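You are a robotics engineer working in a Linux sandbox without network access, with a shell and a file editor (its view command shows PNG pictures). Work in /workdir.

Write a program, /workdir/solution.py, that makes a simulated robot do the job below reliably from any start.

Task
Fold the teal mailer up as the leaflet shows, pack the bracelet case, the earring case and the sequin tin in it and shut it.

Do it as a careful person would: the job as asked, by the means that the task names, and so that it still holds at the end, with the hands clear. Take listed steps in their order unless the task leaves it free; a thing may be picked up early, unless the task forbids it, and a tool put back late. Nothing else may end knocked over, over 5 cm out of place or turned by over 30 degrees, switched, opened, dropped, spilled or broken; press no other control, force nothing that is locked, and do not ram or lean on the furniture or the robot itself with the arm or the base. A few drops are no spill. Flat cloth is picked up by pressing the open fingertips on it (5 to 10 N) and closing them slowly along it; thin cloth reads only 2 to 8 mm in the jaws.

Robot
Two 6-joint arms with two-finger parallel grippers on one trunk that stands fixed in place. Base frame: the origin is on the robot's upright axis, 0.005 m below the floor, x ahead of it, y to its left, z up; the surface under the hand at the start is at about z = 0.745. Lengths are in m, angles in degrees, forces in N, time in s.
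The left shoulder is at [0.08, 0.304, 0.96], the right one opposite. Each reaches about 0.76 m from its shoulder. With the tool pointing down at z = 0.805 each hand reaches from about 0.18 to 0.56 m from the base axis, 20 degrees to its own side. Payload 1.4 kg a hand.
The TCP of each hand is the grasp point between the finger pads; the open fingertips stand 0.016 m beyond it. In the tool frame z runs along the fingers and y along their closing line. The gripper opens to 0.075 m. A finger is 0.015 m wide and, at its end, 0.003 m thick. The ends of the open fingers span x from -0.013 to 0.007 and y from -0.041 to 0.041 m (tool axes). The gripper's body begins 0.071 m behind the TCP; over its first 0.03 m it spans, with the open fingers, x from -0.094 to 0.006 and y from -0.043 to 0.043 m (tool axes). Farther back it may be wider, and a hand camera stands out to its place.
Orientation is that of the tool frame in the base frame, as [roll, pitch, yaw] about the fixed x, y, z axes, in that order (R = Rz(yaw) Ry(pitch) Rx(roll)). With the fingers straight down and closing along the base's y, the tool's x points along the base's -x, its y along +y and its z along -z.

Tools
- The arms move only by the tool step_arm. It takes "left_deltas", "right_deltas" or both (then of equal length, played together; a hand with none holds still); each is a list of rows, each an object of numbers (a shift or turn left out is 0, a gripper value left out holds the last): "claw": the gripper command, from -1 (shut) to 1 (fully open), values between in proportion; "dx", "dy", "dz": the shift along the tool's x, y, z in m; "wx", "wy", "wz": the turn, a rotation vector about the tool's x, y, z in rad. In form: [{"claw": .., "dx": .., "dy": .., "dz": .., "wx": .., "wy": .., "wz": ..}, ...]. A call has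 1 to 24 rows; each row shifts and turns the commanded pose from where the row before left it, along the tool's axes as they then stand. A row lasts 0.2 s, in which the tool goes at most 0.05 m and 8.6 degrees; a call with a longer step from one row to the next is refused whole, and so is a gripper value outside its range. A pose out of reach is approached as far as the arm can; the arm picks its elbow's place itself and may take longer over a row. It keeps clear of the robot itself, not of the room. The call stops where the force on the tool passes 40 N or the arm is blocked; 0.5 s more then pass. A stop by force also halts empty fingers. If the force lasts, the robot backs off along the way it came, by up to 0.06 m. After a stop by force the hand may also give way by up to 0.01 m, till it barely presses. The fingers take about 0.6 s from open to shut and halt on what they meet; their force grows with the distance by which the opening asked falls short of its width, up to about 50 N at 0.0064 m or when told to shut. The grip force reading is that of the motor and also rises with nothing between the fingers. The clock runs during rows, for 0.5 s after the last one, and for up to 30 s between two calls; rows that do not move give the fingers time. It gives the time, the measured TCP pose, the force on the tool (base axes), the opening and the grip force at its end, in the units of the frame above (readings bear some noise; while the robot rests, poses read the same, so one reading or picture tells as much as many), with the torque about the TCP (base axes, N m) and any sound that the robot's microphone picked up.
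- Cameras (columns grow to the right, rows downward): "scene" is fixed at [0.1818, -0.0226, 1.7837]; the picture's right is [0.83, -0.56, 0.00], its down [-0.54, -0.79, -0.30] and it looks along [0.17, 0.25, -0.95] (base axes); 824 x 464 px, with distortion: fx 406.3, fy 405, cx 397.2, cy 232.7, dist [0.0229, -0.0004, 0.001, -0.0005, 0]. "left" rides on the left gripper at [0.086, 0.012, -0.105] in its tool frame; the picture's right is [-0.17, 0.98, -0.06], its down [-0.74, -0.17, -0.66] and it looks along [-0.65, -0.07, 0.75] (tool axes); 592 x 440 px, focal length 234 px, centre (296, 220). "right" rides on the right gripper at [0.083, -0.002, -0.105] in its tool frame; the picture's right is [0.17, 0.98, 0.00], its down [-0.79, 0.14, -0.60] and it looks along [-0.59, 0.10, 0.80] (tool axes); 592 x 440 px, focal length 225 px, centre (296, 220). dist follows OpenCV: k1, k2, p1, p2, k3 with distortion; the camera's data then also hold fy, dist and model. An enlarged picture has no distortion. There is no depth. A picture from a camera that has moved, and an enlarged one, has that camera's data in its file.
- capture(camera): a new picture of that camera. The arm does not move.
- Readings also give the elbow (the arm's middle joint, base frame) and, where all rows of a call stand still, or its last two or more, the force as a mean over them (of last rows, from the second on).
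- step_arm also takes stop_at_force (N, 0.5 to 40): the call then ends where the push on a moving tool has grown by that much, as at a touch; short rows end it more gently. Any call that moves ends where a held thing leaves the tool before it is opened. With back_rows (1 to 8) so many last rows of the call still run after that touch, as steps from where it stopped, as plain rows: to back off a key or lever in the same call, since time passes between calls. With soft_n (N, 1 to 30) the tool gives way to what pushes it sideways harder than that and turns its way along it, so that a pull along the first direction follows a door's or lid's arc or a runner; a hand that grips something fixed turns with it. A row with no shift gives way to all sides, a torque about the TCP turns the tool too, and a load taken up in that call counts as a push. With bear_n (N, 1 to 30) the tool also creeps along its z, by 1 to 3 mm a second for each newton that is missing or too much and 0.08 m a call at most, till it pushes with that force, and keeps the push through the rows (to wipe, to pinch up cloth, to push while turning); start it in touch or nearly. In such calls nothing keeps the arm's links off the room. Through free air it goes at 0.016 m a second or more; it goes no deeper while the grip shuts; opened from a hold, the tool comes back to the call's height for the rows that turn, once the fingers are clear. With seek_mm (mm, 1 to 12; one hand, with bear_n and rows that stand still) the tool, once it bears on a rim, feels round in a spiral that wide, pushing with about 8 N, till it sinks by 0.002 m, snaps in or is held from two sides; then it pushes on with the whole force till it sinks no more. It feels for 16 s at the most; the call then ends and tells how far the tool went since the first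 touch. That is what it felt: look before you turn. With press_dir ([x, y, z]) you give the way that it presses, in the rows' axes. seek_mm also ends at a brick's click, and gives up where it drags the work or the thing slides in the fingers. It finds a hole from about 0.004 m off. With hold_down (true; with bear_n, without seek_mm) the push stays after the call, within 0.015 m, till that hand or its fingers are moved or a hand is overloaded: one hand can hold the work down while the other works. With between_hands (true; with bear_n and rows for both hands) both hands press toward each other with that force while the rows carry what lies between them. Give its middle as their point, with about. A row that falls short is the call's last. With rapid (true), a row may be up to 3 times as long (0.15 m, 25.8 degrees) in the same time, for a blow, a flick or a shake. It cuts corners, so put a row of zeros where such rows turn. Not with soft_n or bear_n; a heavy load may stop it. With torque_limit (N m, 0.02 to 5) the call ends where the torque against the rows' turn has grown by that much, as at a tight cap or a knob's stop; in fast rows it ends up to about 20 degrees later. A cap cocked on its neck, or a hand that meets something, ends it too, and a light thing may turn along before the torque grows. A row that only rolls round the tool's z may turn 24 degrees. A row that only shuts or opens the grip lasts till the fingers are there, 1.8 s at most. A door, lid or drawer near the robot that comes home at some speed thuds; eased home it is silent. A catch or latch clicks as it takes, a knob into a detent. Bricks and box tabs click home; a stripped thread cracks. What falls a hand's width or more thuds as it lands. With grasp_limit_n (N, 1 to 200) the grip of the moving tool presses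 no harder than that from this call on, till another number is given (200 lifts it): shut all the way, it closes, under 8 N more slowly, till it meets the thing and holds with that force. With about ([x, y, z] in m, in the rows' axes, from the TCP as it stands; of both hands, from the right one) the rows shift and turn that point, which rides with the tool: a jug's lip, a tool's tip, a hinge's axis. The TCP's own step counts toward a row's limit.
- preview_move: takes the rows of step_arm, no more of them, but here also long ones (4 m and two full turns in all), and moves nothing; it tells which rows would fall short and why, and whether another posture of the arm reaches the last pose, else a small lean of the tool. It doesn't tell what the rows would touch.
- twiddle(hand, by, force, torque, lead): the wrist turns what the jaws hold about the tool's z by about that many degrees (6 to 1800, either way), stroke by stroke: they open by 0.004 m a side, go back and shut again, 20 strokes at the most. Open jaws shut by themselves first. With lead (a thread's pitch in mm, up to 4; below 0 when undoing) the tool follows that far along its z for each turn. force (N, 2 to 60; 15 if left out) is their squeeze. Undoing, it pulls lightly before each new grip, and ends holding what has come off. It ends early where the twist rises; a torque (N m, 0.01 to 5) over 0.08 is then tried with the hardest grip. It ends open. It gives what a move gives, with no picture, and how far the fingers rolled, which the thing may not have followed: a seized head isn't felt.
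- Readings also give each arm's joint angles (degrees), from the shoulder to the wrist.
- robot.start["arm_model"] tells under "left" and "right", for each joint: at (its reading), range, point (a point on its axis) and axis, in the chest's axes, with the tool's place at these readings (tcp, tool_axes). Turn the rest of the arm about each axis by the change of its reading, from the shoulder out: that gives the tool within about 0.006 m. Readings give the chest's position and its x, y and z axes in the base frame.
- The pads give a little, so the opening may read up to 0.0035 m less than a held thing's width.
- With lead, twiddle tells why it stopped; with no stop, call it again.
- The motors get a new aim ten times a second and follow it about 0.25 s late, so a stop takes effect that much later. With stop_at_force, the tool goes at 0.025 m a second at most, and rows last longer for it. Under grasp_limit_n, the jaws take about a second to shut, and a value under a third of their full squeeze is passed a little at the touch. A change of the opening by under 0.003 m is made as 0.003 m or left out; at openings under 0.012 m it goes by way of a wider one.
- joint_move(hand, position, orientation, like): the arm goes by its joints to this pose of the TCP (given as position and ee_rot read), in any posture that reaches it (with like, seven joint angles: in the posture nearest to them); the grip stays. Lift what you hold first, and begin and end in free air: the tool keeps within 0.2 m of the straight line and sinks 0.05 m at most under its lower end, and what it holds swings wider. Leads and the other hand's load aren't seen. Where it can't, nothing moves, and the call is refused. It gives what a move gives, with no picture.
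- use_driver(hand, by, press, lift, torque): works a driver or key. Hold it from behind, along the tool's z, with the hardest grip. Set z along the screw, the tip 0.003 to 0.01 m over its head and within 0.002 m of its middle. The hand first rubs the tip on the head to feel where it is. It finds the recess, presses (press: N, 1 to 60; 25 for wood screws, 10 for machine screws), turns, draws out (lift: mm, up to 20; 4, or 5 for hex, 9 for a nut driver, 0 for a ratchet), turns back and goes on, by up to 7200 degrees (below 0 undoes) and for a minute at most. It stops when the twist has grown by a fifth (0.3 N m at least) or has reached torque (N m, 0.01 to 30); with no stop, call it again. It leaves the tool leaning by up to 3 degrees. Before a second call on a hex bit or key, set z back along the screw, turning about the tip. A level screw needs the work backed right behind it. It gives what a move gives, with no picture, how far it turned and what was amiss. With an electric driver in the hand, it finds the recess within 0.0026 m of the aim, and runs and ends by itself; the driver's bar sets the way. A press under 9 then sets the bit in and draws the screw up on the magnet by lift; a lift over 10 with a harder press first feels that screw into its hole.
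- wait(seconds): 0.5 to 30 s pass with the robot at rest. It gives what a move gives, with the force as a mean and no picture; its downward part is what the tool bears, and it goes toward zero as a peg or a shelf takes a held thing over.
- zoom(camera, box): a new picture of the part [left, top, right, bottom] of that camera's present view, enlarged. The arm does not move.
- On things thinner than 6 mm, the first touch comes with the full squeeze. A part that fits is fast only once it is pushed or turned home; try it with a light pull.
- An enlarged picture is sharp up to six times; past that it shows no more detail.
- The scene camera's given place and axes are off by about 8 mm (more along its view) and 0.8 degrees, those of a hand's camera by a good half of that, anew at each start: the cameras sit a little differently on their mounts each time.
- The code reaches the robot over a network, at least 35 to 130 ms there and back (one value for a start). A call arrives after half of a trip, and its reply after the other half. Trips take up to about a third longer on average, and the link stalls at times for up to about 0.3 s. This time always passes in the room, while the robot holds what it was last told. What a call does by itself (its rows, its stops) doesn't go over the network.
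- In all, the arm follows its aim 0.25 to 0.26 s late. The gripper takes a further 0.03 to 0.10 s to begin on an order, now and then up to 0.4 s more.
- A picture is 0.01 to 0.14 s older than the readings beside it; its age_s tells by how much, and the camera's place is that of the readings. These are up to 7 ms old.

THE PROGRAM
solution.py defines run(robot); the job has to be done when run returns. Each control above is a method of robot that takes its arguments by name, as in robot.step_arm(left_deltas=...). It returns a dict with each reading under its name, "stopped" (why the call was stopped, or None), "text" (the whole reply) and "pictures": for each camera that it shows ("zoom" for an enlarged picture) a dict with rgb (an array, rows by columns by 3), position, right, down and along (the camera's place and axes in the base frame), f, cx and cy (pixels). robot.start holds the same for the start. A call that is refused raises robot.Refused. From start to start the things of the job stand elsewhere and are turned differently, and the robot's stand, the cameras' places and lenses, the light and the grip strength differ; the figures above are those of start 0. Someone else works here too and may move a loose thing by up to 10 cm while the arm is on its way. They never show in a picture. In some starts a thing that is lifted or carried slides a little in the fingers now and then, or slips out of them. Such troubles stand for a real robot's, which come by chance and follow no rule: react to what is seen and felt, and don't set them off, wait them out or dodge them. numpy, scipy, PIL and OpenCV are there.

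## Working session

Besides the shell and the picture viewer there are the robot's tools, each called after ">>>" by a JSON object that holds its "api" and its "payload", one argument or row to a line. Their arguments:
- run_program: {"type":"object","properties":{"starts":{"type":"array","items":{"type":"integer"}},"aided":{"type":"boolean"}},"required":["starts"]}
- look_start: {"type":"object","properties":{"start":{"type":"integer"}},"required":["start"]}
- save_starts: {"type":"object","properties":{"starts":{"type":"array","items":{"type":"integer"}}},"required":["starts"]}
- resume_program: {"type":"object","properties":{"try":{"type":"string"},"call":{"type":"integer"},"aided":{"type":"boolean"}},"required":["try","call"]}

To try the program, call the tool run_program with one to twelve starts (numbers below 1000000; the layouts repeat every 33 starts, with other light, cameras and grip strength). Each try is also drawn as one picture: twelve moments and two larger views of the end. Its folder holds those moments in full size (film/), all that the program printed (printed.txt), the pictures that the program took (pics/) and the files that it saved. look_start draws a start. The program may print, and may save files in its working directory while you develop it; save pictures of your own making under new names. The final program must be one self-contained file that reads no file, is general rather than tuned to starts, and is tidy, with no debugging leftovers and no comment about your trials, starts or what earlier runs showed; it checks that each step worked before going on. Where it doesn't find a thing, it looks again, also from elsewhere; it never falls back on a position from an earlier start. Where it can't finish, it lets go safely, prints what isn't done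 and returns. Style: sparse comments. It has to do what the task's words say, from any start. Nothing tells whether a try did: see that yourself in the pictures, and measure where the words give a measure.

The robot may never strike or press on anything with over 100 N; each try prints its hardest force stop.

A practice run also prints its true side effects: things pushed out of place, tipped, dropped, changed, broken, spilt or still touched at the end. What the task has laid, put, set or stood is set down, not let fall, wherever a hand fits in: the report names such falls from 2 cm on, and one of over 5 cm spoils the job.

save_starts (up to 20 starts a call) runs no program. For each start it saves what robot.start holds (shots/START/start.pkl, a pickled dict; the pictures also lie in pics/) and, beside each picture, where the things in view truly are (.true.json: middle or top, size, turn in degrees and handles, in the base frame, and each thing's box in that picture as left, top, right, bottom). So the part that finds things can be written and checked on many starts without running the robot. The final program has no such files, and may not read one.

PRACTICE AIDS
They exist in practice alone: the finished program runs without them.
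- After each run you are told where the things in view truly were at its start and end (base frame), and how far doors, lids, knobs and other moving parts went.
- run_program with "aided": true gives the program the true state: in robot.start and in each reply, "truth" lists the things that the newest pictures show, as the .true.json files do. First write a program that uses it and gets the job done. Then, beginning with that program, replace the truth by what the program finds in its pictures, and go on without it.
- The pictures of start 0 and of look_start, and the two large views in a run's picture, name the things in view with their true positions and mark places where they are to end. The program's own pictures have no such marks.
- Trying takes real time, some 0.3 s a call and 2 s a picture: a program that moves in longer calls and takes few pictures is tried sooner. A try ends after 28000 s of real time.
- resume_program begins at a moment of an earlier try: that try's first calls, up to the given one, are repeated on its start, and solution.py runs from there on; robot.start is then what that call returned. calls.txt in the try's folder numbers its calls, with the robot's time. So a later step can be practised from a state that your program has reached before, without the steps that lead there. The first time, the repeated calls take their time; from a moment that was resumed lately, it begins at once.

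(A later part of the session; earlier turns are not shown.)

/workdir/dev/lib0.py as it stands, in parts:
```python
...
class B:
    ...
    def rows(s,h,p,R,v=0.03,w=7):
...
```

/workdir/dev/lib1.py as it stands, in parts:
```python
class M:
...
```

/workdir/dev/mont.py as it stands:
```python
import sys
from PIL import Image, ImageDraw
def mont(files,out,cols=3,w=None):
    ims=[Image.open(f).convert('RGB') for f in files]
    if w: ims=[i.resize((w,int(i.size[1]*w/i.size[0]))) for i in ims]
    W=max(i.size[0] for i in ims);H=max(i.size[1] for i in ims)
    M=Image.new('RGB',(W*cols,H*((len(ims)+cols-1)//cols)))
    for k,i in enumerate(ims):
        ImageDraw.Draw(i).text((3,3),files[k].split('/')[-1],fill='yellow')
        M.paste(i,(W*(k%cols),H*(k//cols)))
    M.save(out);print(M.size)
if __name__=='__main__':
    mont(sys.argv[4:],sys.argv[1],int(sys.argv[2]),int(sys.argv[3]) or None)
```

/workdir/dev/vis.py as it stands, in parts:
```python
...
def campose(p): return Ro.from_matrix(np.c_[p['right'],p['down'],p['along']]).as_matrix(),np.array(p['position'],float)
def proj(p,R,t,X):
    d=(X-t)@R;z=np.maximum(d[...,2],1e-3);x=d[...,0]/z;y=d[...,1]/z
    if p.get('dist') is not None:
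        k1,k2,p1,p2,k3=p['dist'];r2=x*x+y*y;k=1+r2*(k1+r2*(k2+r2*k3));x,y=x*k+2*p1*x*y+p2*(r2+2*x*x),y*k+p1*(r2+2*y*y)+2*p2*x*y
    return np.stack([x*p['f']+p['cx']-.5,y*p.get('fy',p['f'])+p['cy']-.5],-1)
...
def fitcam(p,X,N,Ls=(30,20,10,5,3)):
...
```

```bash
cd /workdir && D=$(ls -d runs/*/ | tail -1); cat ${D}log.txt | sed -E 's/cmd .*err/err/' | tr '\n' ' ' | sed 's/ LOOK/\nLOOK/g; s/} /}\n/g' | cut -c1-900; python3 dev/mont.py dev/a.png 4 400 $(ls ${D}pics/*.png | tail -n +4 | head -12)
```

```text
4.7 left err [-17.3  33.8  28.7] [ 0.2 -2.5 -1. ] F [-4.9, 4.4, 0.1] 0.075 None     tip [-75.4  22.   58.6] ['left hand out of reach, approached as far as the arm can: row 9 (row 9: joint 4 at its end (1 is at the shoulder); short by 0.017 m and 1.0 degrees)'] 6.6 left err [-14.6  31.8  31.7] [ 0.2 -2.7 -1. ] F [1.1, -0.9, 0.9] 0.075 None     tip [-73.1  24.5   6.6] [] 10.2 right err [3.2 0.9 6.4] [ 0.2 -0.4 -0.8] F [-0.2, 1.2, 1.5] 0.0 None     tip [  24.5 -136.5   36.4] [] 11.8 right err [ 2.6  0.5 17.1] [-0.3 -0.9 -0.7] F [-3.7, -2.2, 19.1] 0.0 None     tip [  25.  -137.    11.1] [] 13.7 right err [-19.1  -4.8  14.7] [-1.5  2.8 -0.6] F [-13.1, -4.0, 26.6] 0.0 None     tip [  28.2 -134.2    9.3] []
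LOOK edge {'': ([0.434, -0.034, 0.744], -84.0, 0)}
14.9 right err [-18.3  -4.8   5.7] [-1.5  3.  -0.5] F [-8.1, -1.2, 17.1] 0.0 None     tip [  28.2 -133.9   10.1] []
LOOK 3 {'': ([0.434, -0.034, 0.744], -84.0, 0)}
16.0 right err [-18.7  -4.9  -0.3] [-1.4  3.2 -0.5] F [-7.2, -1.6, 10.7] 0.0 None     tip [  28.2 -133.6   10.5] []
LOOK 10 {'': ([0.434, -0.034, 0.744], -84.0, 0)}
17.2 right err [-8.9 -4.6 -5. ] [-0.7  1.8 -0.3] F [-2.5, -0.7, -0.2] 0.0 None     tip [  28.8 -121.1   15. ] []
LOOK 20 {'': ([0.434, -0.034, 0.744], -84.0, 0)}
18.4 right err [-5.9 -1.3 -6.7] [-0.3  0.8 -0.2] F [-1.1, -0.3, -1.9] 0.0 None     tip [  25.7 -113.6   21.7] []
LOOK 30 {'': ([0.434, -0.034, 0.744], -84.0, 0)}
19.7 right err [-5.1 -2.2 -6.1] [-0.5  0.6 -0.3] F [-0.4, 0.0, -2.7] 0.0 None     tip [  26.8 -104.4   33.3] []
LOOK 45 {'': ([0.434, -0.034, 0.744], -84.0, 0)}
21.1 right err [-2.2  0.4  1.4] [ 0.2 -0.5 -0.4] F [-2.6, -1.4, -1.1] 0.0 None     tip [ 24.4 -90.   40.9] []
LOOK 60 {'': ([0.434, -0.034, 0.744], -84.0, 0)}
22.7 right err [-0.2 -0.1 -2.4] [-0.6  0.4 -0.5] F [2.2, 3.7, -0.9] 0.0 None     tip [  60.2 -125.3   37.5] []
LOOK rel {'': ([0.434, -0.034, 0.744], -84.0, 0)}
23.8 left err [-19.6  34.6  18. ] [ 0.6 -1.4 -1. ] F [1.0, -0.6, -0.8] 0.075 None     tip [-76.6  19.5  47.9] [] 27.3 left err [-19.9  30.1  19.8] [ 1.  -1.2 -0.8] F [4.8, -2.2, -1.3] 0.056 None     tip [-112.3   -1.4   49.7] [] 29.1 left err [-16.9  31.   31.9] [ 0.5 -2.2 -0.8] F [-0.9, 0.8, 2.3] 0.056 None     tip [-112.7   11.9    6.9] [] 30.3 right err [1.5 0.5 3.8] [ 0.1 -0.5 -0.2] F [0.3, 0.3, 0.7] 0.0 None     tip [  59.7 -128.3   13.8] [] 31.8 right err [-1.   0.4  1.5] [ 0.3 -0.6 -0.4] F [-3.9, -2.2, 1.6] 0.0 None     tip [  59.5 -100.8   21.5] [] 33.0 right err [-2.8 -1.5 -3.5] [-0.4  0.1 -0.4] F [-1.6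, -0.6, -3.1] 0.0 None     tip [ 61.4 -88.   31.4] []
LOOK push -85 {'': ([0.434, -0.034, 0.744], -84.0, 0)}
34.4 right err [-0.2  0.1 -3. ] [-0.4  0.6 -0. ] F [2.4, 1.7, -0.9] 0.0 None     tip [  59.9 -125.4   36.9] []
LOOK rel {'': ([0.434, -0.034, 0.744], -84.0, 0)}
35.5 right err [1.9 2.3 3.5] [ 0.4 -0.3 -0. ] F [0.9, 0.0, 1.8] 0.0 None     tip [  57.8 -122.8   23.5] [] 37.0 right err [-1.   0.2  1.9] [ 0.2 -0.5 -0.4] F [-3.8, -1.7, 1.1] 0.0 None     tip [  59.7 -100.8   21.9] [] 38.6 right err [-1.3  0.2  2.3] [ 0.2 -0.6 -0.4] F [-3.1, -0.9, 0.2] 0.0 None     tip [ 59.7 -66.1  37.3] []
LOOK push -65 {'': ([0.434, -0.034, 0.744], -84.0, 0)}
40.4 right err [-0.3 -1.1 -4. ] [-0.4  0.6 -0. ] F [2.7, 1.0, 0.6] 0.0 None     tip [  61.1 -125.6   35.9] []
LOOK rel {'': ([0.434, -0.034, 0.744], -84.0, 0)}
41.6 right err [2.7 2.2 3.3] [ 0.4 -0.3 -0. ] F [1.6, 0.1, 2.3] 0.0 None     tip [  58.  -122.    23.3] [] 43.0 right err [-0.4  0.7  1. ] [ 0.3 -0.5 -0.4] F [-2.2, -1.7, 0.7] 0.0 None     tip [  59.2 -100.1   21. ] [] 45.0 right err [-1.2 -0.2  1.8] [ 0.2 -0.6 -0.5] F [-2.3, -1.5, 1.6] 0.0 None     tip [ 60.1 -51.1  36.8] []
LOOK push -50 {'': ([0.434, -0.034, 0.744], -84.0, 0)}
47.0 right err [-1.1 -1.1 -2.9] [-0.5  0.7 -0. ] F [3.2, 1.1, -1.4] 0.0 None     tip [  61.1 -126.4   37. ] []
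LOOK rel {'': ([0.434, -0.034, 0.744], -84.0, 0)}
48.1 right err [0.2 0.5 2. ] [ 0.4 -0.2  0. ] F [-0.3, 0.2, 2.2] 0.0 None     tip [  59.4 -124.7   22. ] [] 49.6 right err [-0.4 -1.3  0.9] [ 0.2 -0.6 -0.5] F [-2.2, -0.8, 1.7] 0.0 None     tip [  61.2 -100.3   20.9] [] 52.0 right err [-1.6  0.7  2.3] [ 0.2 -0.6 -0.4] F [-3.4, -1.6, 1.6] 0.0 None     tip [ 59.1 -36.4  37.3] []
LOOK push -35 {'': ([0.434, -0.034, 0.744], -84.0, 0)}
54.2 right err [ 0.3 -3.  -3.1] [-0.4  0.6 -0. ] F [3.3, 2.1, -0.7] 0.0 None     tip [  63.1 -125.2   36.8] []
LOOK rel {'': ([0.434, -0.034, 0.744], -84.0, 0)}
55.3 right err [1.7 1.  2.7] [ 0.4 -0.3  0.1] F [0.1, -1.0, 2.7] 0.0 None     tip [  59.  -123.1   22.7] [] 56.8 right err [-0.7 -0.7  0.7] [ 0.2 -0.5 -0.4] F [-3.8, -1.1, 0.5] 0.0 None     tip [  60.6 -100.6   20.7] [] 59.6 right err [-1.2 -0.8  1.7] [ 0.2 -0.6 -0.5] F [-4.2, -2.1, 1.5] 0.0 None     tip [ 60.7 -21.1  36.7] []
LOOK push -20 {'': ([0.434, -0.034, 0.744], -84.0, 0)}
62.0 right err [ 0.8 -2.3 -4.6] [-0.4  0.6  0.1] F [2.4, 0.7, -1.3] 0.0 None     tip [  62.4 -124.6   35.3] []
LOOK rel {'': ([0.434, -0.034, 0.744], -84.0, 0)}
63.1 right err [2.4 0.3 3.1] [ 0.4 -0.3  0.1] F [0.5, 0.2, 1.9] 0.0 None     tip [  59.8 -122.5   23.1] []
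LOOK wait {'': ([0.434, -0.034, 0.744], -84.0, 0)}
(1600, 891)
```

View /workdir/dev/a.png

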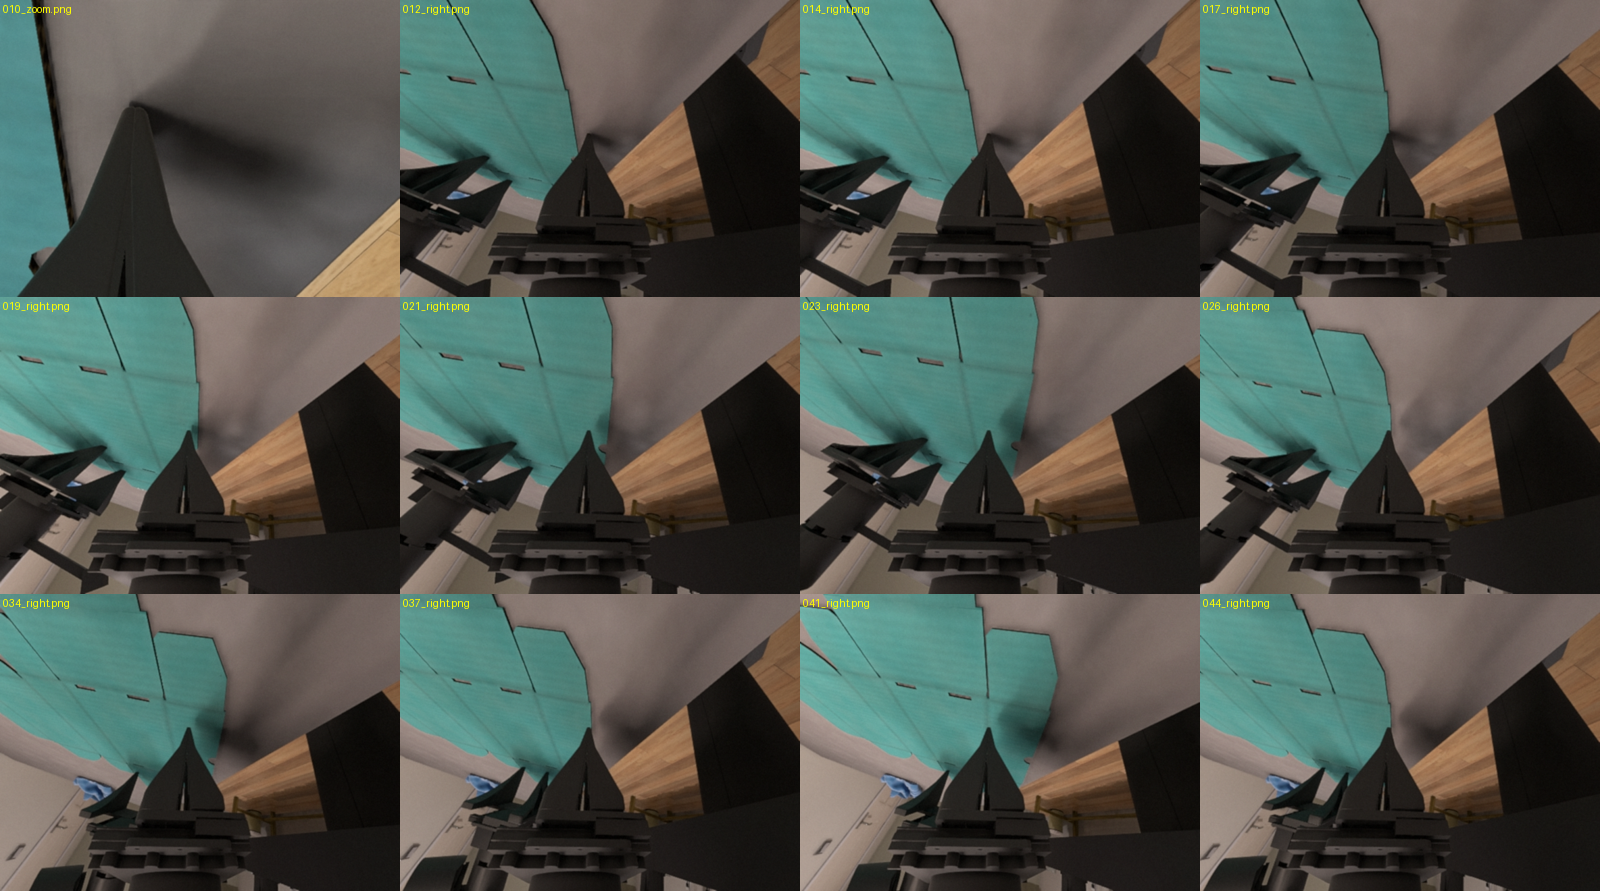

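```bash
cd /workdir
cat > dev/an5.py <<'E'
import pickle,sys;sys.path.insert(0,'dev')
from kin import *
from vis import *
np.set_printoptions(suppress=True,precision=1,linewidth=200)
def tips(pic,p,Rt,gap):
    R,t=campose(pic);out=[]
    g=cv2.GaussianBlur(pic['rgb'].max(-1).astype('f4'),(0,0),0.6)
    for sg in(-1,1):
        X=np.array([.003,sg*(gap/2+.0015),.016]);a=proj(pic,R,t,p+Rt@X);d=a-proj(pic,R,t,p+Rt@(X-[0,0,.01]));d/=np.linalg.norm(d);n=np.array([-d[1],d[0]])
        s=np.arange(-24,24,.25);xy=(a+s[:,None,None]*d+s[None,:,None]*n).astype('f4');w=cv2.remap(g,xy[...,0],xy[...,1],cv2.INTER_LINEAR)
        lo=np.percentile(w[:30],10);hi=np.median(w[-60:]);m=(w<(lo+hi)/2).astype('u1');k,l=cv2.connectedComponents(m);c=np.bincount(l[:8].ravel(),minlength=k);c[0]=0
        i,j=np.nonzero(l==c.argmax());e=i.max();out.append(a+s[e]*d+s[j[i>e-10]].mean()*n)
    return out
A=[]
for s in range(33):
    st=pickle.load(open(f'shots/{s}/start.pkl','rb'))
    for h in('left','right'):
        pic=st['pictures'][h];p=np.array(st[h+'_position']);Rt=Ro.from_euler('xyz',st[h+'_ee_rot'],degrees=True).as_matrix();R,t=campose(pic)
        a=tips(pic,p,Rt,.075);X=np.array([[.003,-.039,.016],[.003,.039,.016]])
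        r=least_squares(lambda x:(proj(pic,R,t,p+(X+x)@Rt.T)-a).ravel(),np.zeros(3));A.append(np.r_[r.x*1e3,np.abs(r.fun).max(),Rt.T@(t-p)*1e3,pic['f'],Rt.T@R[:,2]*100])
A=np.array(A);print(np.percentile(A,[0,10,25,50,75,90,100],axis=0))
E
python3 dev/an5.py
```

```text
[[ -13.4   -9.4   -8.9    0.    74.4  -14.3 -107.1  213.5  -67.9  -12.4   73.4]
 [  -3.5   -4.    -5.2    0.    77.8  -13.4 -106.7  220.2  -66.4   -7.3   74.4]
 [   0.3   -2.5   -2.9    0.1   80.    -9.1 -105.8  228.1  -65.3   -3.3   75.4]
 [   2.5    0.1   -0.3    0.3   82.6    0.5 -104.   236.1  -61.2   -0.3   79. ]
 [   5.3    2.6    3.6    0.5   84.7    8.9 -102.2  251.5  -57.2    6.2   81.7]
 [   7.5    4.7   10.2    1.1   86.6   12.3 -101.3  261.6  -54.9    9.1   83.4]
 [  14.3   10.6   20.6   16.3   90.    15.3  -99.5  271.1  -53.6   13.4   84. ]]
```

```bash
cd /workdir && mkdir -p src && cat > src/a_arm.py <<'E'
"""Fold a roll-end mailer, pack three things in it and shut it."""
import cv2
import numpy as np
from scipy.optimize import least_squares
from scipy.spatial.transform import Rotation

MM = 0.001
HANDS = ("left", "right")
JOINTS = [0, 1, 3, 4, 5, 6]
TIP = np.array([-0.001, 0.0, 0.016])
OPENING = 0.075
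PLAY = np.radians([0.28, 0.7, 0.65, 0.5, 0.48, 0.4])
STIFFNESS = np.array([80.0, 80.0, 80.0, 40.0, 15.0, 15.0])
X, Y, Z = np.eye(3)


class Trouble(Exception):
    """A step did not work."""


class OutOfReach(Trouble):
    """A planned pose has no free posture."""


# ---------------------------------------------------------------- geometry

def unit(v):
    v = np.asarray(v, float)
    return v / np.maximum(np.linalg.norm(v, axis=-1, keepdims=True), 1e-12)


def spin(vector):
    return cv2.Rodrigues(np.asarray(vector, float))[0]


def turn(axis, degrees):
    return spin(unit(axis) * np.radians(degrees))


def rotvec(matrix):
    return Rotation.from_matrix(matrix).as_rotvec()


def frame(rotation=np.eye(3), origin=(0, 0, 0)):
    pose = np.eye(4)
    pose[:3, :3], pose[:3, 3] = rotation, origin
    return pose


def invert(pose):
    return frame(pose[:3, :3].T, -pose[:3, :3].T @ pose[:3, 3])


def carry(pose, points):
    return np.asarray(points, float) @ pose[:3, :3].T + pose[:3, 3]


def about(point, rotation):
    return frame(rotation, point - rotation @ point)


def blend(a, b, share):
    step = rotvec(a[:3, :3].T @ b[:3, :3]) * share
    return frame(a[:3, :3] @ spin(step), a[:3, 3] + (b[:3, 3] - a[:3, 3]) * share)


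def apart(a, b):
    """Distance in metres and angle in degrees between two poses."""
    angle = np.linalg.norm(rotvec(a[:3, :3].T @ b[:3, :3]))
    return np.linalg.norm(a[:3, 3] - b[:3, 3]), np.degrees(angle)


def heading(vector):
    return np.degrees(np.arctan2(vector[1], vector[0]))


def wrap(degrees):
    return (degrees + 180) % 360 - 180


def attitude(camera_side, lean_x=0.0, lean_y=0.0):
    """Fingers down, camera toward that heading, wrist leaning toward x and y."""
    lean = spin(np.radians([-lean_y, lean_x, 0.0]))
    return lean @ turn(Z, camera_side) @ turn(X, 180)


# --------------------------------------------------------------------- arm

class Arm:
    """Kinematics of one arm, as read from its motors and as it truly stands."""

    def __init__(self, name, start):
        model = start["arm_model"][name]
        chest = np.array(start["chest position"])
        self.name = name
        self.home = np.radians(model["at"])[JOINTS]
        self.limits = np.radians(model["range"])[JOINTS] + np.radians([3, -3])
        self.limits[2, 0] = np.radians(14)
        self.points = np.array(model["point"])[JOINTS] + chest
        self.axes = unit(np.array(model["axis"])[JOINTS])
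        self.tool = frame(spin(rotvec(np.array(model["tool_axes"]).T)), model["tcp"] + chest)
        self.offset = np.zeros(6)
        self.sag = np.array([0, -0.025, 0, -0.02, 0, 0])
        self.eye = invert(self.reading(start)) @ camera_pose(start["pictures"][name])
        self.eye_fix = np.eye(4)
        self.q = self.home.copy()
        self.goal = self.home.copy()
        self.slack = np.zeros(6)
        self.force = np.zeros(3)
        self.command = self.tool.copy()
        self.gap = OPENING

    def reading(self, reply):
        angles = reply[self.name + "_ee_rot"]
        return frame(Rotation.from_euler("xyz", angles, degrees=True).as_matrix(),
                     reply[self.name + "_position"])

    def chain(self, q):
        """The TCP's pose and each joint's point and axis."""
        rotation, shift = np.eye(3), np.zeros(3)
        points, axes = np.empty((6, 3)), np.empty((6, 3))
        for i, (point, axis) in enumerate(zip(self.points, self.axes)):
            points[i], axes[i] = rotation @ point + shift, rotation @ axis
            rotation = rotation @ spin(axis * (q[i] - self.home[i]))
            shift = points[i] - rotation @ point
        return frame(rotation, shift) @ self.tool, points, axes

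    def bent(self, q):
        _, points, axes = self.chain(q)
        lever = points[5] - points
        return q + self.offset + self.sag * (axes[:, 0] * lever[:, 1] - axes[:, 1] * lever[:, 0])

    def tip(self, q=None):
        """The true pose of the point between the fingertips."""
        return self.chain(self.bent(self.q if q is None else q))[0] @ frame(origin=TIP)

    def camera(self, q=None):
        return self.tip(q) @ frame(origin=-TIP) @ self.eye @ self.eye_fix

    def bearing(self, point):
        return heading(np.asarray(point) - self.points[0])

    def guess(self, pose):
        swing = self.bearing(pose[:3, 3] - 0.17 * pose[:3, 2])
        base = self.home[0] + np.radians(swing - self.bearing(self.points[3])) * self.axes[0, 2]
        q = np.r_[base, np.radians([45, 85, 45, 90, 0])]
        now, _, axes = self.chain(q)
        q[5] = np.radians(wrap(heading(pose[:3, 0]) - heading(now[:3, 0]))) * np.sign(axes[5, 2])
        return np.clip(q, *self.limits.T)

    def solve(self, pose, q=None):
        """Joint readings at which the fingertips truly have this pose."""
        q = self.guess(pose) if q is None else q.copy()
        for _ in range(25):
            now, points, axes = self.chain(self.bent(q))
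            tip = carry(now, TIP)
            twist = cv2.Rodrigues(pose[:3, :3] @ now[:3, :3].T)[0].ravel()
            error = np.r_[pose[:3, 3] - tip, 0.2 * twist]
            if np.abs(error).max() < 5e-5:
                return q
            jacobian = np.r_[np.cross(axes, tip - points).T, 0.2 * axes.T]
            step = np.linalg.solve(jacobian.T @ jacobian + 2e-5 * np.eye(6), jacobian.T @ error)
            q = np.clip(q + step * min(1, 0.4 / np.abs(step).max()), *self.limits.T)
        raise OutOfReach(f"the {self.name} hand cannot reach {pose[:3, 3].round(3)}")

    def order(self, q, force):
        """The pose to command so that the soft joints settle at q and exert this force."""
        self.slack = np.clip(self.slack + (q - self.goal) / np.radians(0.12), -1, 1)
        self.goal, self.force = q, force
        now, points, axes = self.chain(q)
        torque = np.cross(axes, carry(now, TIP) - points) @ force
        aim = q + PLAY * self.slack + torque / STIFFNESS
        margin = np.radians([2.5, 2.5, 7, 2.5, 2.5, 2.5])
        return self.chain(np.clip(aim, self.limits[:, 0] - margin, self.limits[:, 1] + margin))[0]

    def row(self, pose, gap):
        step = invert(self.command) @ pose
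        self.command, self.gap = pose, gap
        row = dict(zip(("dx", "dy", "dz", "wx", "wy", "wz"),
                       map(float, np.r_[step[:3, 3], rotvec(step[:3, :3])])))
        row["claw"] = float(np.clip(2 * gap / OPENING - 1, -1, 1))
        return row


def camera_pose(picture):
    axes = np.c_[picture["right"], picture["down"], picture["along"]]
    return frame(spin(rotvec(axes)), picture["position"])


class Path:
    """Planned rows of one arm, each as joint readings, force and opening."""

    def __init__(self, arm):
        self.arm, self.rows = arm, []
        self.q, self.force, self.gap = arm.goal, arm.force, arm.gap

    @property
    def pose(self):
        return self.arm.tip(self.q)

    def add(self, postures, force, gap):
        force = self.force if force is None else np.asarray(force, float)
        gap = self.gap if gap is None else gap
        for i, q in enumerate(postures, 1):
            self.rows.append((q, self.force + (force - self.force) * i / len(postures), gap))
        self.q, self.force, self.gap = postures[-1], force, gap
        return self

    def line(self, pose, step=0.02, force=None, gap=None, rows=1):
        begin = self.pose
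        distance, angle = apart(begin, pose)
        count = max(rows, int(np.ceil(max(distance / step, angle / 6.5))))
        postures = [self.q]
        for i in range(1, count + 1):
            postures.append(self.arm.solve(blend(begin, pose, i / count), postures[-1]))
        return self.add(postures[1:], force, gap)

    def shift(self, vector, **options):
        return self.line(frame(origin=vector) @ self.pose, **options)

    def stay(self, rows=1, force=None, gap=None):
        return self.add([self.q] * rows, force, gap)

    def swing(self, pose, gap=None):
        """Go by the joints, through free air."""
        end = self.arm.solve(pose)
        marks = [self.arm.tip(q) for q in np.linspace(self.q, end, 7)]
        spans = np.array([apart(a, b) for a, b in zip(marks, marks[1:])]) / [0.036, 6.8]
        count = max(1, int(np.ceil(6 * spans.max())))
        return self.add(list(np.linspace(self.q, end, count + 1)[1:]), np.zeros(3), gap)


class Body:
    """Both arms, and the calls that move them."""

    def __init__(self, robot):
        self.robot = robot
        self.arms = {name: Arm(name, robot.start) for name in HANDS}
        self.left, self.right = self.arms["left"], self.arms["right"]
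        self.reply = robot.start
        self.heard = ""

    def note(self, reply):
        self.reply = reply
        self.heard += reply["text"]
        for name, arm in self.arms.items():
            if name + "_joint angles" in reply:
                arm.q = np.radians(reply[name + "_joint angles"])[JOINTS]

    def settle(self, arm):
        """Make the commanded pose known again: it becomes the present one."""
        pose = arm.chain(arm.q)[0]
        angles = Rotation.from_matrix(pose[:3, :3]).as_euler("xyz", degrees=True)
        self.note(self.robot.joint_move(hand=arm.name, position=pose[:3, 3].tolist(),
                                        orientation=angles.tolist()))
        arm.command, arm.goal = pose, arm.q.copy()
        arm.slack, arm.force = np.zeros(6), np.zeros(3)

    def play(self, *paths, **options):
        length = max(len(path.rows) for path in paths)
        lists = {path.arm.name + "_deltas": [] for path in paths}
        for path in paths:
            if len(path.rows) < length:
                path.stay(length - len(path.rows))
        for i in range(length):
            begins = [path.arm.command for path in paths]
            ends = [path.arm.order(*path.rows[i][:2]) for path in paths]
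            parts = int((np.array([apart(*pair) for pair in zip(begins, ends)]) / [0.049, 8.5]).max()) + 1
            for path, begin, end in zip(paths, begins, ends):
                for k in range(1, parts + 1):
                    row = path.arm.row(blend(begin, end, k / parts), path.rows[i][2])
                    lists[path.arm.name + "_deltas"].append(row)
        total = len(next(iter(lists.values())))
        for first in range(0, total, 24):
            chunk = {key: rows[first:first + 24] for key, rows in lists.items()}
            self.note(self.robot.step_arm(**chunk, **options))
            if self.reply["stopped"] or "out of reach" in self.reply["text"]:
                raise Trouble(self.reply["stopped"] or "an arm fell short")
E
cat > dev/devkit.py <<'E'
import pickle,numpy as np,time
np.set_printoptions(suppress=True,precision=1,linewidth=220)
LOG=open('log.txt','w')
def log(*a): print(*a,file=LOG);LOG.flush()
SHORT={'front wall':'F','back wall':'B','lid':'L','tuck flap':'T'}
for s in('left','right'):
    for k,v in {'front ear':'fe','back ear':'be','outer wall':'o','wall top':'t','inner wall':'i','lid wing':'w'}.items():SHORT[s+' '+k]=s[0].upper()+v
def truthline(tr):
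    o=[]
    for t in tr:
        n=t['name']
        if n=='teal mailer':o.insert(0,f"{t['centre']} y{t['yaw']} t{t['tilt']}")
        elif n[12:] in SHORT and abs(t.get('now',0))>.5:o.append(f"{SHORT[n[12:]]}={t['now']:.0f}")
    return ' '.join(o[:1]+sorted(o[1:]))
class Spy:
    """Counts calls, keeps replies and logs what is unusual."""
    def __init__(s,robot,n=0):s._r=robot;s.start=robot.start;s.Refused=robot.Refused;s.n=n;s.truth={};s.calls=[];s.t=0;s._tr(robot.start)
    def _tr(s,r):
        for t in r.get('truth') or []:s.truth[t['name']]=t
    def __getattr__(s,k):
        f=getattr(s._r,k)
        def g(**a):
            try:r=f(**a)
            except s.Refused as e:log('   REFUSED',k,str(e)[:200]);raise
            s.n+=1;s._tr(r);s.t=r.get('time_s',s.t);s.last=r
            if k in('capture','zoom'):
                if r.get('truth'):log(f'  #{s.n} {k} {a["camera"]} TRUE',truthline(r['truth']))
            else:
                x=[l for l in r['text'].split('\n') if not l.startswith(('time_s','left_','right_','chest','left joints allow','right joints allow'))]
                if x:log(f'  #{s.n} !!',' | '.join(x)[:300])
            return r
        return g
E
cat > dev/x0.py <<'E'
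import sys;sys.path.insert(0,'/workdir/dev')
exec(open('/workdir/src/a_arm.py').read())
from devkit import *
import vis
def calibrate(b,M):
    obs=[]
    for a in b.arms.values(): b.settle(a)
    park={h:frame(attitude(180),[.3,s*.3,.97]) for h,s in(('left',1),('right',-1))}
    park['right'][1,3]=-.22;park['left'][1,3]=.42
    b.play(Path(b.right).swing(park['right']))
    for h in HANDS:
        a=b.arms[h];c=carry(M,[0.08 if h=='right' else 0,0,0]);az=a.bearing(c)
        for roll,lx,ly,dr,dz in((-80,-10,0,0,.1),(-30,-30,20,.04,.13),(0,0,0,-.02,.08),(30,-25,-20,.08,.12),(80,-15,0,0,.1)):
            for back in np.arange(0,.3,.02):
                try:p=Path(a).swing(frame(turn(Z,az)@attitude(180+roll,lx,ly),c+turn(Z,az)@[dr-back,0,dz]));break
                except OutOfReach:pass
            b.play(p);pic=b.robot.capture(camera=h)['pictures'][h]
            R,t,n,e,sd,_=vis.fitcam(pic,carry(M,vis.P3+[0,0,.0016]),vis.N3@M[:3,:3].T);obs.append((a,a.q.copy(),frame(R,t),sd,pic))
        b.play(Path(a).shift([0,0,.03]).swing(park[h]))
    def res(x):
        G=M@frame(turn(Z,np.degrees(x[3])),x[:3])@invert(M);o=[]
        for i,h in enumerate(HANDS):
            y=x[4+i*12:16+i*12];a=b.arms[h];a.offset=y[:6].copy();a.eye_fix=frame(spin(y[9:]),y[6:9])
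        for a,q,T,sd,_ in obs:
            T=G@T@invert(a.eye);C=a.camera(q)@invert(a.eye)
            o.append(np.r_[(C[:3,3]-T[:3,3])*1e3,np.degrees(rotvec(C[:3,:3]@T[:3,:3].T))]/np.r_[np.hypot(sd[:3]*300,.6),np.hypot(sd[3:]*20,.18)])
        return np.r_[np.ravel(o),x/np.r_[[.0005]*3,.003,([.015]*4+[.04]*2+[.003]*3+[.005]*3)*2]]
    r=least_squares(res,np.zeros(28),x_scale=.01,loss='soft_l1');log('cal rms',res(r.x)[:60].reshape(-1,6).std(0),r.x[:4]*1e3)
    for a in b.arms.values():log(a.name,np.degrees(a.offset),a.eye[:3,:3]@a.eye_fix[:3,3]*1e3)
    pickle.dump([(a.name,q,T,sd,pic) for a,q,T,sd,pic in obs],open('calobs.pkl','wb'))
def truepose(rb):
    T=rb.truth;c=np.array(T['teal mailer']['centre'])-[0,0,.001]
    return frame(turn(Z,T['teal mailer']['yaw']),c)
class Dev:
    def __init__(s,robot,ck=None):
        if ck:
            n,s.b,s.M,s.cam=pickle.load(open('/workdir/runs/'+ck,'rb'));s.b.robot=s.rb=Spy(robot,n)
        else:
            s.rb=Spy(robot);s.b=Body(s.rb);s.M=truepose(s.rb);s.cam=robot.start['pictures']['scene'];T=s.rb.truth
            s.M[:3,:3]=turn(Z,heading(np.array(T['teal mailer right wall top']['centre'])-T['teal mailer left outer wall']['centre']))
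            calibrate(s.b,s.M);s.save('cal')
        s.L,s.R=s.b.left,s.b.right;s.rec=[]
    def save(s,tag):
        s.b.robot=None;s.b.heard='';pickle.dump((s.rb.n,s.b,s.M,s.cam),open(tag+'.pkl','wb'));s.b.robot=s.rb;log('SAVED',tag,s.rb.n)
    def P(s,u,v,z,*att): return s.M@frame(attitude(*att) if np.ndim(att[0])==0 else att[0],np.array([u,v,z])*MM)
    def go(s,*paths,tag='',**k):
        try:s.b.play(*paths,**k)
        except Trouble as e:
            log('TROUBLE',e)
            for p in paths:s.b.settle(p.arm)
        for p in paths:
            a=p.arm;r=s.b.reply;I=invert(s.M)
            s.rec.append((tag,a.name,a.q,a.goal,a.command,a.force,r[a.name+'_force'],r[a.name+'_wrist_torque']))
            if tag:log(f'#{s.rb.n}',tag,a.name[0],'want',(I@a.tip(a.goal))[:3,3]*1e3,'is',(I@a.tip())[:3,3]*1e3,'F',I[:3,:3]@r[a.name+'_force'],'gap',r[a.name+'_finger_gap'])
    def pic(s,h): return s.rb.capture(camera=h)
    def scene(s,p=(0,30,40),h=.2):
        cam=s.cam;d=carry(s.M,np.array(p)*MM)-cam['position'];z=d@cam['along'];x=d@cam['right']/z*cam['f']+cam['cx'];y=d@cam['down']/z*cam['f']+cam['cy'];h=h/z*cam['f']
        return s.rb.zoom(camera='scene',box=[max(0,int(x-h)),max(0,int(y-h)),min(824,int(x+h)),min(464,int(y+h))])
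    def tipzoom(s,a,y=0,h=30):
        pic=s.b.arms[a.name];C=a.eye;d=carry(invert(C),TIP+[0,y,0]);x,y=d[:2]/d[2]*238+[296,220]
        return s.rb.zoom(camera=a.name,box=[int(x-h*1.33),int(y-h),int(x+h*1.33),int(y+h)])
E
cat > solution.py <<'E'
import sys;sys.path.insert(0,'/workdir/dev')
from x0 import *
def run(robot):
    d=Dev(robot);L,R=d.L,d.R
    for a,pts in((L,[(-60,0,180,0,0),(-30,-140,170,0,-10),(100,90,200,-10,-15)]),(R,[(70,0,-40,15,-15)])):
        for u,v,*att in pts:
            d.go(Path(a).swing(d.P(u,v,40,*att),gap=0),tag='above')
            d.go(Path(a).line(d.P(u,v,8,*att),.008),tag='near')
            d.go(Path(a).line(d.P(u,v,1,*att),.002),tag='touch')
            for f in([0,0,-2],[0,0,-6],[0,0,-15],[6,0,-15],[-6,0,-15],[0,6,-15],[0,-6,-15],[0,0,-15],[0,0,-6],[0,0,0]):
                d.go(Path(a).stay(2,force=d.M[:3,:3]@f),tag=str(f))
            d.go(Path(a).line(d.P(u,v,8,*att),.002),tag='up')
            d.go(Path(a).line(d.P(u,v,60,*att)))
        d.go(Path(a).swing(frame(attitude(180),[.3,.42 if a is L else -.22,.97])))
    pickle.dump(d.rec,open('rec.pkl','wb'))
E
```

```text
(no output)
```

>>> {"api": "run_program", "payload": {
  "starts": [22],
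  "aided": true
}}

```text
start 22: the program crashed; ended at 33 s after 24 calls; force stops 0; side effects: none; picture: runs/009_start22/film.png
truly, at the start (base frame, m): teal mailer middle [0.428, 0.252, 0.741], turned -101.0 degrees; bracelet case middle [0.55, -0.058, 0.757], turned 6.0 degrees; teal mailer inside top [0.432, 0.252, 0.743], turned -101.0 degrees; earring case middle [0.449, -0.055, 0.757], turned 164.0 degrees; sequin tin middle [0.362, -0.089, 0.757], turned 165.0 degrees; teal mailer right front ear middle [0.316, 0.149, 0.741], turned to -0.0 degrees (shut 90.0, open 0.0); teal mailer front wall middle [0.337, 0.269, 0.741], turned to 0.0 degrees (shut 90.0, open 0.0); teal mailer right outer wall middle [0.404, 0.125, 0.741], turned to 0.0 degrees (shut 90.0, open 0.0); teal mailer right wall top middle [0.398, 0.09, 0.741], turned to 0.0 degrees (shut 90.0, open 0.0); teal mailer right inner wall middle [0.392, 0.057, 0.741], turned to 0.0 degrees (shut 90.0, open 0.0); order board middle [0.484, -0.077, 0.744], turned -92.0 degrees; teal mailer right back ear middle [0.496, 0.115, 0.741], turned to 0.0 degrees (shut 90.0, open 0.0); teal mailer back wall middle [0.52, 0.235, 0.741], turned to -0.0 degrees (shut 90.0, open 0.0); teal mailer left front ear middle [0.36, 0.39, 0.741], turned to -0.0 degrees (shut 90.0, open 0.0); teal mailer left outer wall middle [0.452, 0.38, 0.741], turned to 0.0 degrees (shut 90.0, open 0.0); teal mailer left wall top middle [0.458, 0.415, 0.741], turned to 0.0 degrees (shut 90.0, open 0.0)
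truly, at the end (base frame, m): teal mailer middle [0.428, 0.252, 0.741], turned -101.0 degrees; bracelet case middle [0.55, -0.058, 0.757], turned 6.0 degrees; teal mailer inside top [0.432, 0.252, 0.743], turned -101.0 degrees; earring case middle [0.449, -0.055, 0.757], turned 164.0 degrees; sequin tin middle [0.362, -0.089, 0.757], turned 165.0 degrees; teal mailer right outer wall middle [0.404, 0.125, 0.741], turned to 0.0 degrees (shut 90.0, open 0.0); teal mailer right wall top middle [0.398, 0.09, 0.741], turned to 0.0 degrees (shut 90.0, open 0.0); teal mailer right front ear middle [0.316, 0.149, 0.741], turned to -0.0 degrees (shut 90.0, open 0.0); teal mailer right inner wall middle [0.392, 0.057, 0.741], turned to 0.0 degrees (shut 90.0, open 0.0); teal mailer right back ear middle [0.496, 0.115, 0.741], turned to 0.0 degrees (shut 90.0, open 0.0); teal mailer front wall middle [0.337, 0.269, 0.741], turned to 0.0 degrees (shut 90.0, open 0.0); teal mailer back wall middle [0.52, 0.235, 0.741], turned to -0.0 degrees (shut 90.0, open 0.0); teal mailer right lid wing middle [0.59, 0.11, 0.741], turned to 0.0 degrees (shut 90.0, open 0.0); teal mailer lid middle [0.61, 0.219, 0.741], turned to -0.0 degrees (shut 90.0, open 0.0); teal mailer left front ear middle [0.36, 0.39, 0.741], turned to -0.0 degrees (shut 90.0, open 0.0); teal mailer left outer wall middle [0.452, 0.38, 0.741], turned to 0.0 degrees (shut 90.0, open 0.0)
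truly, parts that move: teal mailer right front ear turns from 90 (shut) to 0 (open) degrees: -0 at the start, -0 to -0 on the way, -0 at the end; teal mailer front wall turns from 90 (shut) to 0 (open) degrees: 0 at the start, 0 to 0 on the way, 0 at the end; teal mailer right outer wall turns from 90 (shut) to 0 (open) degrees: 0 at the start, 0 to 0 on the way, 0 at the end; teal mailer right wall top turns from 90 (shut) to 0 (open) degrees: 0 at the start, 0 to 0 on the way, 0 at the end; teal mailer right inner wall turns from 90 (shut) to 0 (open) degrees: 0 at the start, 0 to 0 on the way, 0 at the end; teal mailer right back ear turns from 90 (shut) to 0 (open) degrees: 0 at the start, 0 to 0 on the way, 0 at the end; teal mailer back wall turns from 90 (shut) to 0 (open) degrees: -0 at the start, -0 to -0 on the way, -0 at the end; teal mailer left front ear turns from 90 (shut) to 0 (open) degrees: -0 at the start, -0 to -0 on the way, -0 at the end
Traceback (most recent call last):
  File "solution.py", line 4, in run
    d=Dev(robot);L,R=d.L,d.R
  File "/workdir/dev/x0.py", line 41, in __init__
    calibrate(s.b,s.M);s.save('cal')
    ~~~~~~~~~^^^^^^^^^
  File "/workdir/dev/x0.py", line 19, in calibrate
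    b.play(Path(a).shift([0,0,.03]).swing(park[h]))
           ~~~~~~~~~~~~~^^^^^^^^^^^
  File "<string>", line 219, in shift
  File "<string>", line 215, in line
  File "<string>", line 164, in solve
x0.OutOfReach: the right hand cannot reach [0.4 0.2 0.9]
```

```bash
cd /workdir && D=$(ls -d runs/*/ | tail -1); grep -v TRUE ${D}log.txt | cut -c1-200 | sed 's/gap 0.0//'; cat ${D}printed.txt | tail; tail -1 ${D}calls.txt
```

```text
  File "/workdir/dev/x0.py", line 41, in __init__
    calibrate(s.b,s.M);s.save('cal')
    ~~~~~~~~~^^^^^^^^^
  File "/workdir/dev/x0.py", line 19, in calibrate
    b.play(Path(a).shift([0,0,.03]).swing(park[h]))
           ~~~~~~~~~~~~~^^^^^^^^^^^
  File "<string>", line 219, in shift
  File "<string>", line 215, in line
  File "<string>", line 164, in solve
x0.OutOfReach: the right hand cannot reach [0.4 0.2 0.9]
24 33.4 s capture
```

```bash
cd /workdir && sed -i 's/Path(a).shift(\[0,0,.03\]).swing(park\[h\])/Path(a).swing(park[h])/' dev/x0.py && cat > dev/last.sh <<'E'
#!/bin/bash
# usage: last.sh [skip pics] [count] [cols] [width]
cd /workdir; D=$(ls -d runs/*/ | tail -1); echo $D; cut -c1-220 ${D}log.txt | sed 's/ gap 0.0$//' | awk -v s="${FROM:-0}" 'NR>s'; tail -5 ${D}printed.txt; tail -1 ${D}calls.txt
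if [ -n "$1" ]; then python3 dev/mont.py dev/a.png ${3:-4} ${4:-400} $(ls ${D}pics/*.png | tail -n +$(($1+1)) | head -${2:-12}); fi
E
chmod +x dev/last.sh
```

```text
(no output)
```

>>> {"api": "run_program", "payload": {
  "starts": [22],
  "aided": true
}}

```text
start 22: the program crashed; ended at 98 s after 71 calls; force stops 0; side effects: none; picture: runs/010_start22/film.png
truly, at the start (base frame, m): teal mailer middle [0.428, 0.252, 0.741], turned -101.0 degrees; bracelet case middle [0.55, -0.058, 0.757], turned 6.0 degrees; teal mailer inside top [0.432, 0.252, 0.743], turned -101.0 degrees; earring case middle [0.449, -0.055, 0.757], turned 164.0 degrees; sequin tin middle [0.362, -0.089, 0.757], turned 165.0 degrees; teal mailer right front ear middle [0.316, 0.149, 0.741], turned to -0.0 degrees (shut 90.0, open 0.0); teal mailer front wall middle [0.337, 0.269, 0.741], turned to 0.0 degrees (shut 90.0, open 0.0); teal mailer right outer wall middle [0.404, 0.125, 0.741], turned to 0.0 degrees (shut 90.0, open 0.0); teal mailer right wall top middle [0.398, 0.09, 0.741], turned to 0.0 degrees (shut 90.0, open 0.0); teal mailer right inner wall middle [0.392, 0.057, 0.741], turned to 0.0 degrees (shut 90.0, open 0.0); order board middle [0.484, -0.077, 0.744], turned -92.0 degrees; teal mailer right back ear middle [0.496, 0.115, 0.741], turned to 0.0 degrees (shut 90.0, open 0.0); teal mailer back wall middle [0.52, 0.235, 0.741], turned to -0.0 degrees (shut 90.0, open 0.0); teal mailer left front ear middle [0.36, 0.39, 0.741], turned to -0.0 degrees (shut 90.0, open 0.0); teal mailer left outer wall middle [0.452, 0.38, 0.741], turned to 0.0 degrees (shut 90.0, open 0.0); teal mailer left wall top middle [0.458, 0.415, 0.741],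 turned to 0.0 degrees (shut 90.0, open 0.0)
truly, at the end (base frame, m): teal mailer middle [0.428, 0.252, 0.741], turned -101.0 degrees; bracelet case middle [0.55, -0.058, 0.757], turned 6.0 degrees; teal mailer inside top [0.432, 0.252, 0.743], turned -101.0 degrees; earring case middle [0.449, -0.055, 0.757], turned 164.0 degrees; sequin tin middle [0.362, -0.089, 0.757], turned 165.0 degrees; teal mailer left front ear middle [0.36, 0.389, 0.741], turned to 0.0 degrees (shut 90.0, open 0.0); teal mailer front wall middle [0.337, 0.269, 0.741], turned to -0.0 degrees (shut 90.0, open 0.0); teal mailer left outer wall middle [0.452, 0.38, 0.741], turned to 0.0 degrees (shut 90.0, open 0.0); teal mailer left wall top middle [0.458, 0.414, 0.741], turned to -0.0 degrees (shut 90.0, open 0.0); teal mailer left inner wall middle [0.465, 0.448, 0.741], turned to -0.0 degrees (shut 90.0, open 0.0); order board middle [0.484, -0.077, 0.744], turned -92.0 degrees; teal mailer left back ear middle [0.541, 0.356, 0.741], turned to 0.0 degrees (shut 90.0, open 0.0); teal mailer right front ear middle [0.316, 0.149, 0.741], turned to 0.0 degrees (shut 90.0, open 0.0); teal mailer back wall middle [0.52, 0.235, 0.741], turned to -0.0 degrees (shut 90.0, open 0.0); teal mailer right inner wall middle [0.392, 0.057, 0.741], turned to -0.0 degrees (shut 90.0, open 0.0); teal mailer right outer wall middle [0.405, 0.125, 0.741], turned to 0.0 degrees (shut 90.0, open 0.0)
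truly, parts that move: teal mailer right front ear turns from 90 (shut) to 0 (open) degrees: -0 at the start, -0 to -0 on the way, 0 at the end; teal mailer front wall turns from 90 (shut) to 0 (open) degrees: 0 at the start, 0 to 0 on the way, -0 at the end; teal mailer right outer wall turns from 90 (shut) to 0 (open) degrees: 0 at the start, 0 to 0 on the way, 0 at the end; teal mailer right wall top turns from 90 (shut) to 0 (open) degrees: 0 at the start, 0 to 0 on the way, -0 at the end; teal mailer right inner wall turns from 90 (shut) to 0 (open) degrees: 0 at the start, 0 to 0 on the way, -0 at the end; teal mailer right back ear turns from 90 (shut) to 0 (open) degrees: 0 at the start, 0 to 0 on the way, 0 at the end; teal mailer back wall turns from 90 (shut) to 0 (open) degrees: -0 at the start, -0 to -0 on the way, -0 at the end; teal mailer left front ear turns from 90 (shut) to 0 (open) degrees: -0 at the start, -0 to -0 on the way, 0 at the end
Traceback (most recent call last):
  File "solution.py", line 7, in run
    d.go(Path(a).swing(d.P(u,v,40,*att),gap=0),tag='above')
         ~~~~~~~~~~~~~^^^^^^^^^^^^^^^^^^^^^^^^
  File "<string>", line 226, in swing
  File "<string>", line 164, in solve
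x0.OutOfReach: the right hand cannot reach [0.4 0.2 0.8]
```

```bash
cd /workdir && dev/last.sh | grep -v TRUE
```

```text
runs/010_start22/
cal rms [0.6 1.2 1.1 0.7 0.7 0.8] [-0.8  0.6  0.2 -1.2]
left [ 0.3 -1.7  1.5 -1.8  0.2 -1.8] [-2.5  1.2  3.8]
right [-0.3 -1.   1.  -0.3 -0.   1.1] [-1.3  0.7  1. ]
SAVED cal 25
#26 above l want [-60.  -0.  40.] is [-59.1  -1.3  39. ] F [-0.9  2.   1.5]
#27 near l want [-60.  -0.   8.] is [-58.1  -1.1   6.3] F [-0.2  0.3  0.9]
#28 touch l want [-60.  -0.   1.] is [-58.3  -1.9   3.3] F [-0.  -0.5  3.8]
#29 [0, 0, -2] l want [-60.  -0.   1.] is [-58.1  -1.4   3.2] F [-0.7  1.4  7.6]
#30 [0, 0, -6] l want [-60.  -0.   1.] is [-58.   -2.5   2.2] F [ 0.6  0.8 10. ]
#31 [0, 0, -15] l want [-60.  -0.   1.] is [-58.   -2.5   2.2] F [ 0.7 -0.6 17.2]
#32 [6, 0, -15] l want [-60.  -0.   1.] is [-55.6  -3.2   1.2] F [-4.1 -2.3 19. ]
#33 [-6, 0, -15] l want [-60.  -0.   1.] is [-61.1  -3.3   2.2] F [ 5.8 -1.9 19.4]
#34 [0, 6, -15] l want [-60.  -0.   1.] is [-56.7  -2.1   1.8] F [ 0.1 -5.  16.2]
#35 [0, -6, -15] l want [-60.  -0.   1.] is [-58.8  -7.2   0.5] F [ 1.1  2.3 22.8]
#36 [0, 0, -15] l want [-60.  -0.   1.] is [-58.5  -3.2   1.7] F [ 1.8 -3.3 20.3]
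#37 [0, 0, -6] l want [-60.  -0.   1.] is [-58.9  -2.    2.8] F [ 1.3  0.3 10. ]
#38 [0, 0, 0] l want [-60.  -0.   1.] is [-59.3  -1.8   3.2] F [ 0.2 -3.5  3.9]
#39 up l want [-60.  -0.   8.] is [-58.5  -0.1   6.9] F [-0.1 -0.  -2.1]
#41 above l want [ -30. -140.   40.] is [ -29.7 -139.8   40.3] F [-1.3  2.2 -0.8]
#42 near l want [ -30. -140.    8.] is [ -28.  -143.5    5.4] F [-0.8  0.3  2.5]
#43 touch l want [ -30. -140.    1.] is [ -28.7 -144.    -0.5] F [ 2.  -1.7  6. ]
#44 [0, 0, -2] l want [ -30. -140.    1.] is [ -27.9 -143.8   -0.4] F [ 0.9 -2.4  9.6]
#45 [0, 0, -6] l want [ -30. -140.    1.] is [ -27.9 -144.2   -0.7] F [ 0.4 -2.1 15.7]
#46 [0, 0, -15] l want [ -30. -140.    1.] is [ -28.4 -145.    -1.5] F [ 3.4 -5.7 23.7]
#47 [6, 0, -15] l want [ -30. -140.    1.] is [ -26.5 -145.2   -1.8] F [-2.5 -4.6 25.6]
#48 [-6, 0, -15] l want [ -30. -140.    1.] is [ -30.6 -144.4   -0.5] F [ 6.6 -4.  22.7]
#49 [0, 6, -15] l want [ -30. -140.    1.] is [ -26.7 -143.1   -0.8] F [ 0.4 -8.4 19. ]
#50 [0, -6, -15] l want [ -30. -140.    1.] is [ -28.8 -152.    -4.5] F [ 1.7 -2.7 27.8]
#51 [0, 0, -15] l want [ -30. -140.    1.] is [ -28.6 -145.8   -1.6] F [ 2.  -5.7 22.9]
#52 [0, 0, -6] l want [ -30. -140.    1.] is [ -28.6 -144.6   -0.9] F [ 2.4 -4.5 14.2]
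#53 [0, 0, 0] l want [ -30. -140.    1.] is [ -28.9 -143.6   -0.2] F [ 1.6 -2.4  3.9]
#54 up l want [ -30. -140.    8.] is [ -27.7 -137.     8.8] F [ 0.9 -1.  -2.1]
#56 above l want [100.  90.  40.] is [100.   88.9  40.6] F [-1.8 -4.8 -0.5]
#57 near l want [100.  90.   8.] is [100.8  88.    6.3] F [-0.6 -1.2  2.4]
#58 touch l want [100.  90.   1.] is [101.3  88.    4.9] F [ 0.8 -0.7  4.4]
#59 [0, 0, -2] l want [100.  90.   1.] is [101.3  87.7   4.6] F [-1.1 -3.7  7.4]
#60 [0, 0, -6] l want [100.  90.   1.] is [101.2  87.4   4.2] F [-1.2 -5.2 11.9]
#61 [0, 0, -15] l want [100.  90.   1.] is [100.3  86.9   2.7] F [ 0.3 -3.2 19.5]
#62 [6, 0, -15] l want [100.  90.   1.] is [104.   86.2   2.7] F [-5.3 -4.4 20.4]
#63 [-6, 0, -15] l want [100.  90.   1.] is [96.3 87.6  2.9] F [ 3.4 -5.9 20.9]
#64 [0, 6, -15] l want [100.  90.   1.] is [99.7 87.6  3.2] F [-0.8 -8.2 18. ]
#65 [0, -6, -15] l want [100.  90.   1.] is [100.4  83.7   1.1] F [ 0.2 -0.3 25.7]
#66 [0, 0, -15] l want [100.  90.   1.] is [99.1 87.   2.7] F [-0.5 -2.  22.4]
#67 [0, 0, -6] l want [100.  90.   1.] is [99.7 88.2  4.2] F [-0.4 -5.1 12.4]
#68 [0, 0, 0] l want [100.  90.   1.] is [99.8 88.8  5.3] F [ 0.5 -4.2  5.2]
#69 up l want [100.  90.   8.] is [102.1  90.4   9.4] F [ 0.4 -1.6 -1.8]
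    d.go(Path(a).swing(d.P(u,v,40,*att),gap=0),tag='above')
         ~~~~~~~~~~~~~^^^^^^^^^^^^^^^^^^^^^^^^
  File "<string>", line 226, in swing
  File "<string>", line 164, in solve
x0.OutOfReach: the right hand cannot reach [0.4 0.2 0.8]
71 97.9 s step_arm
```

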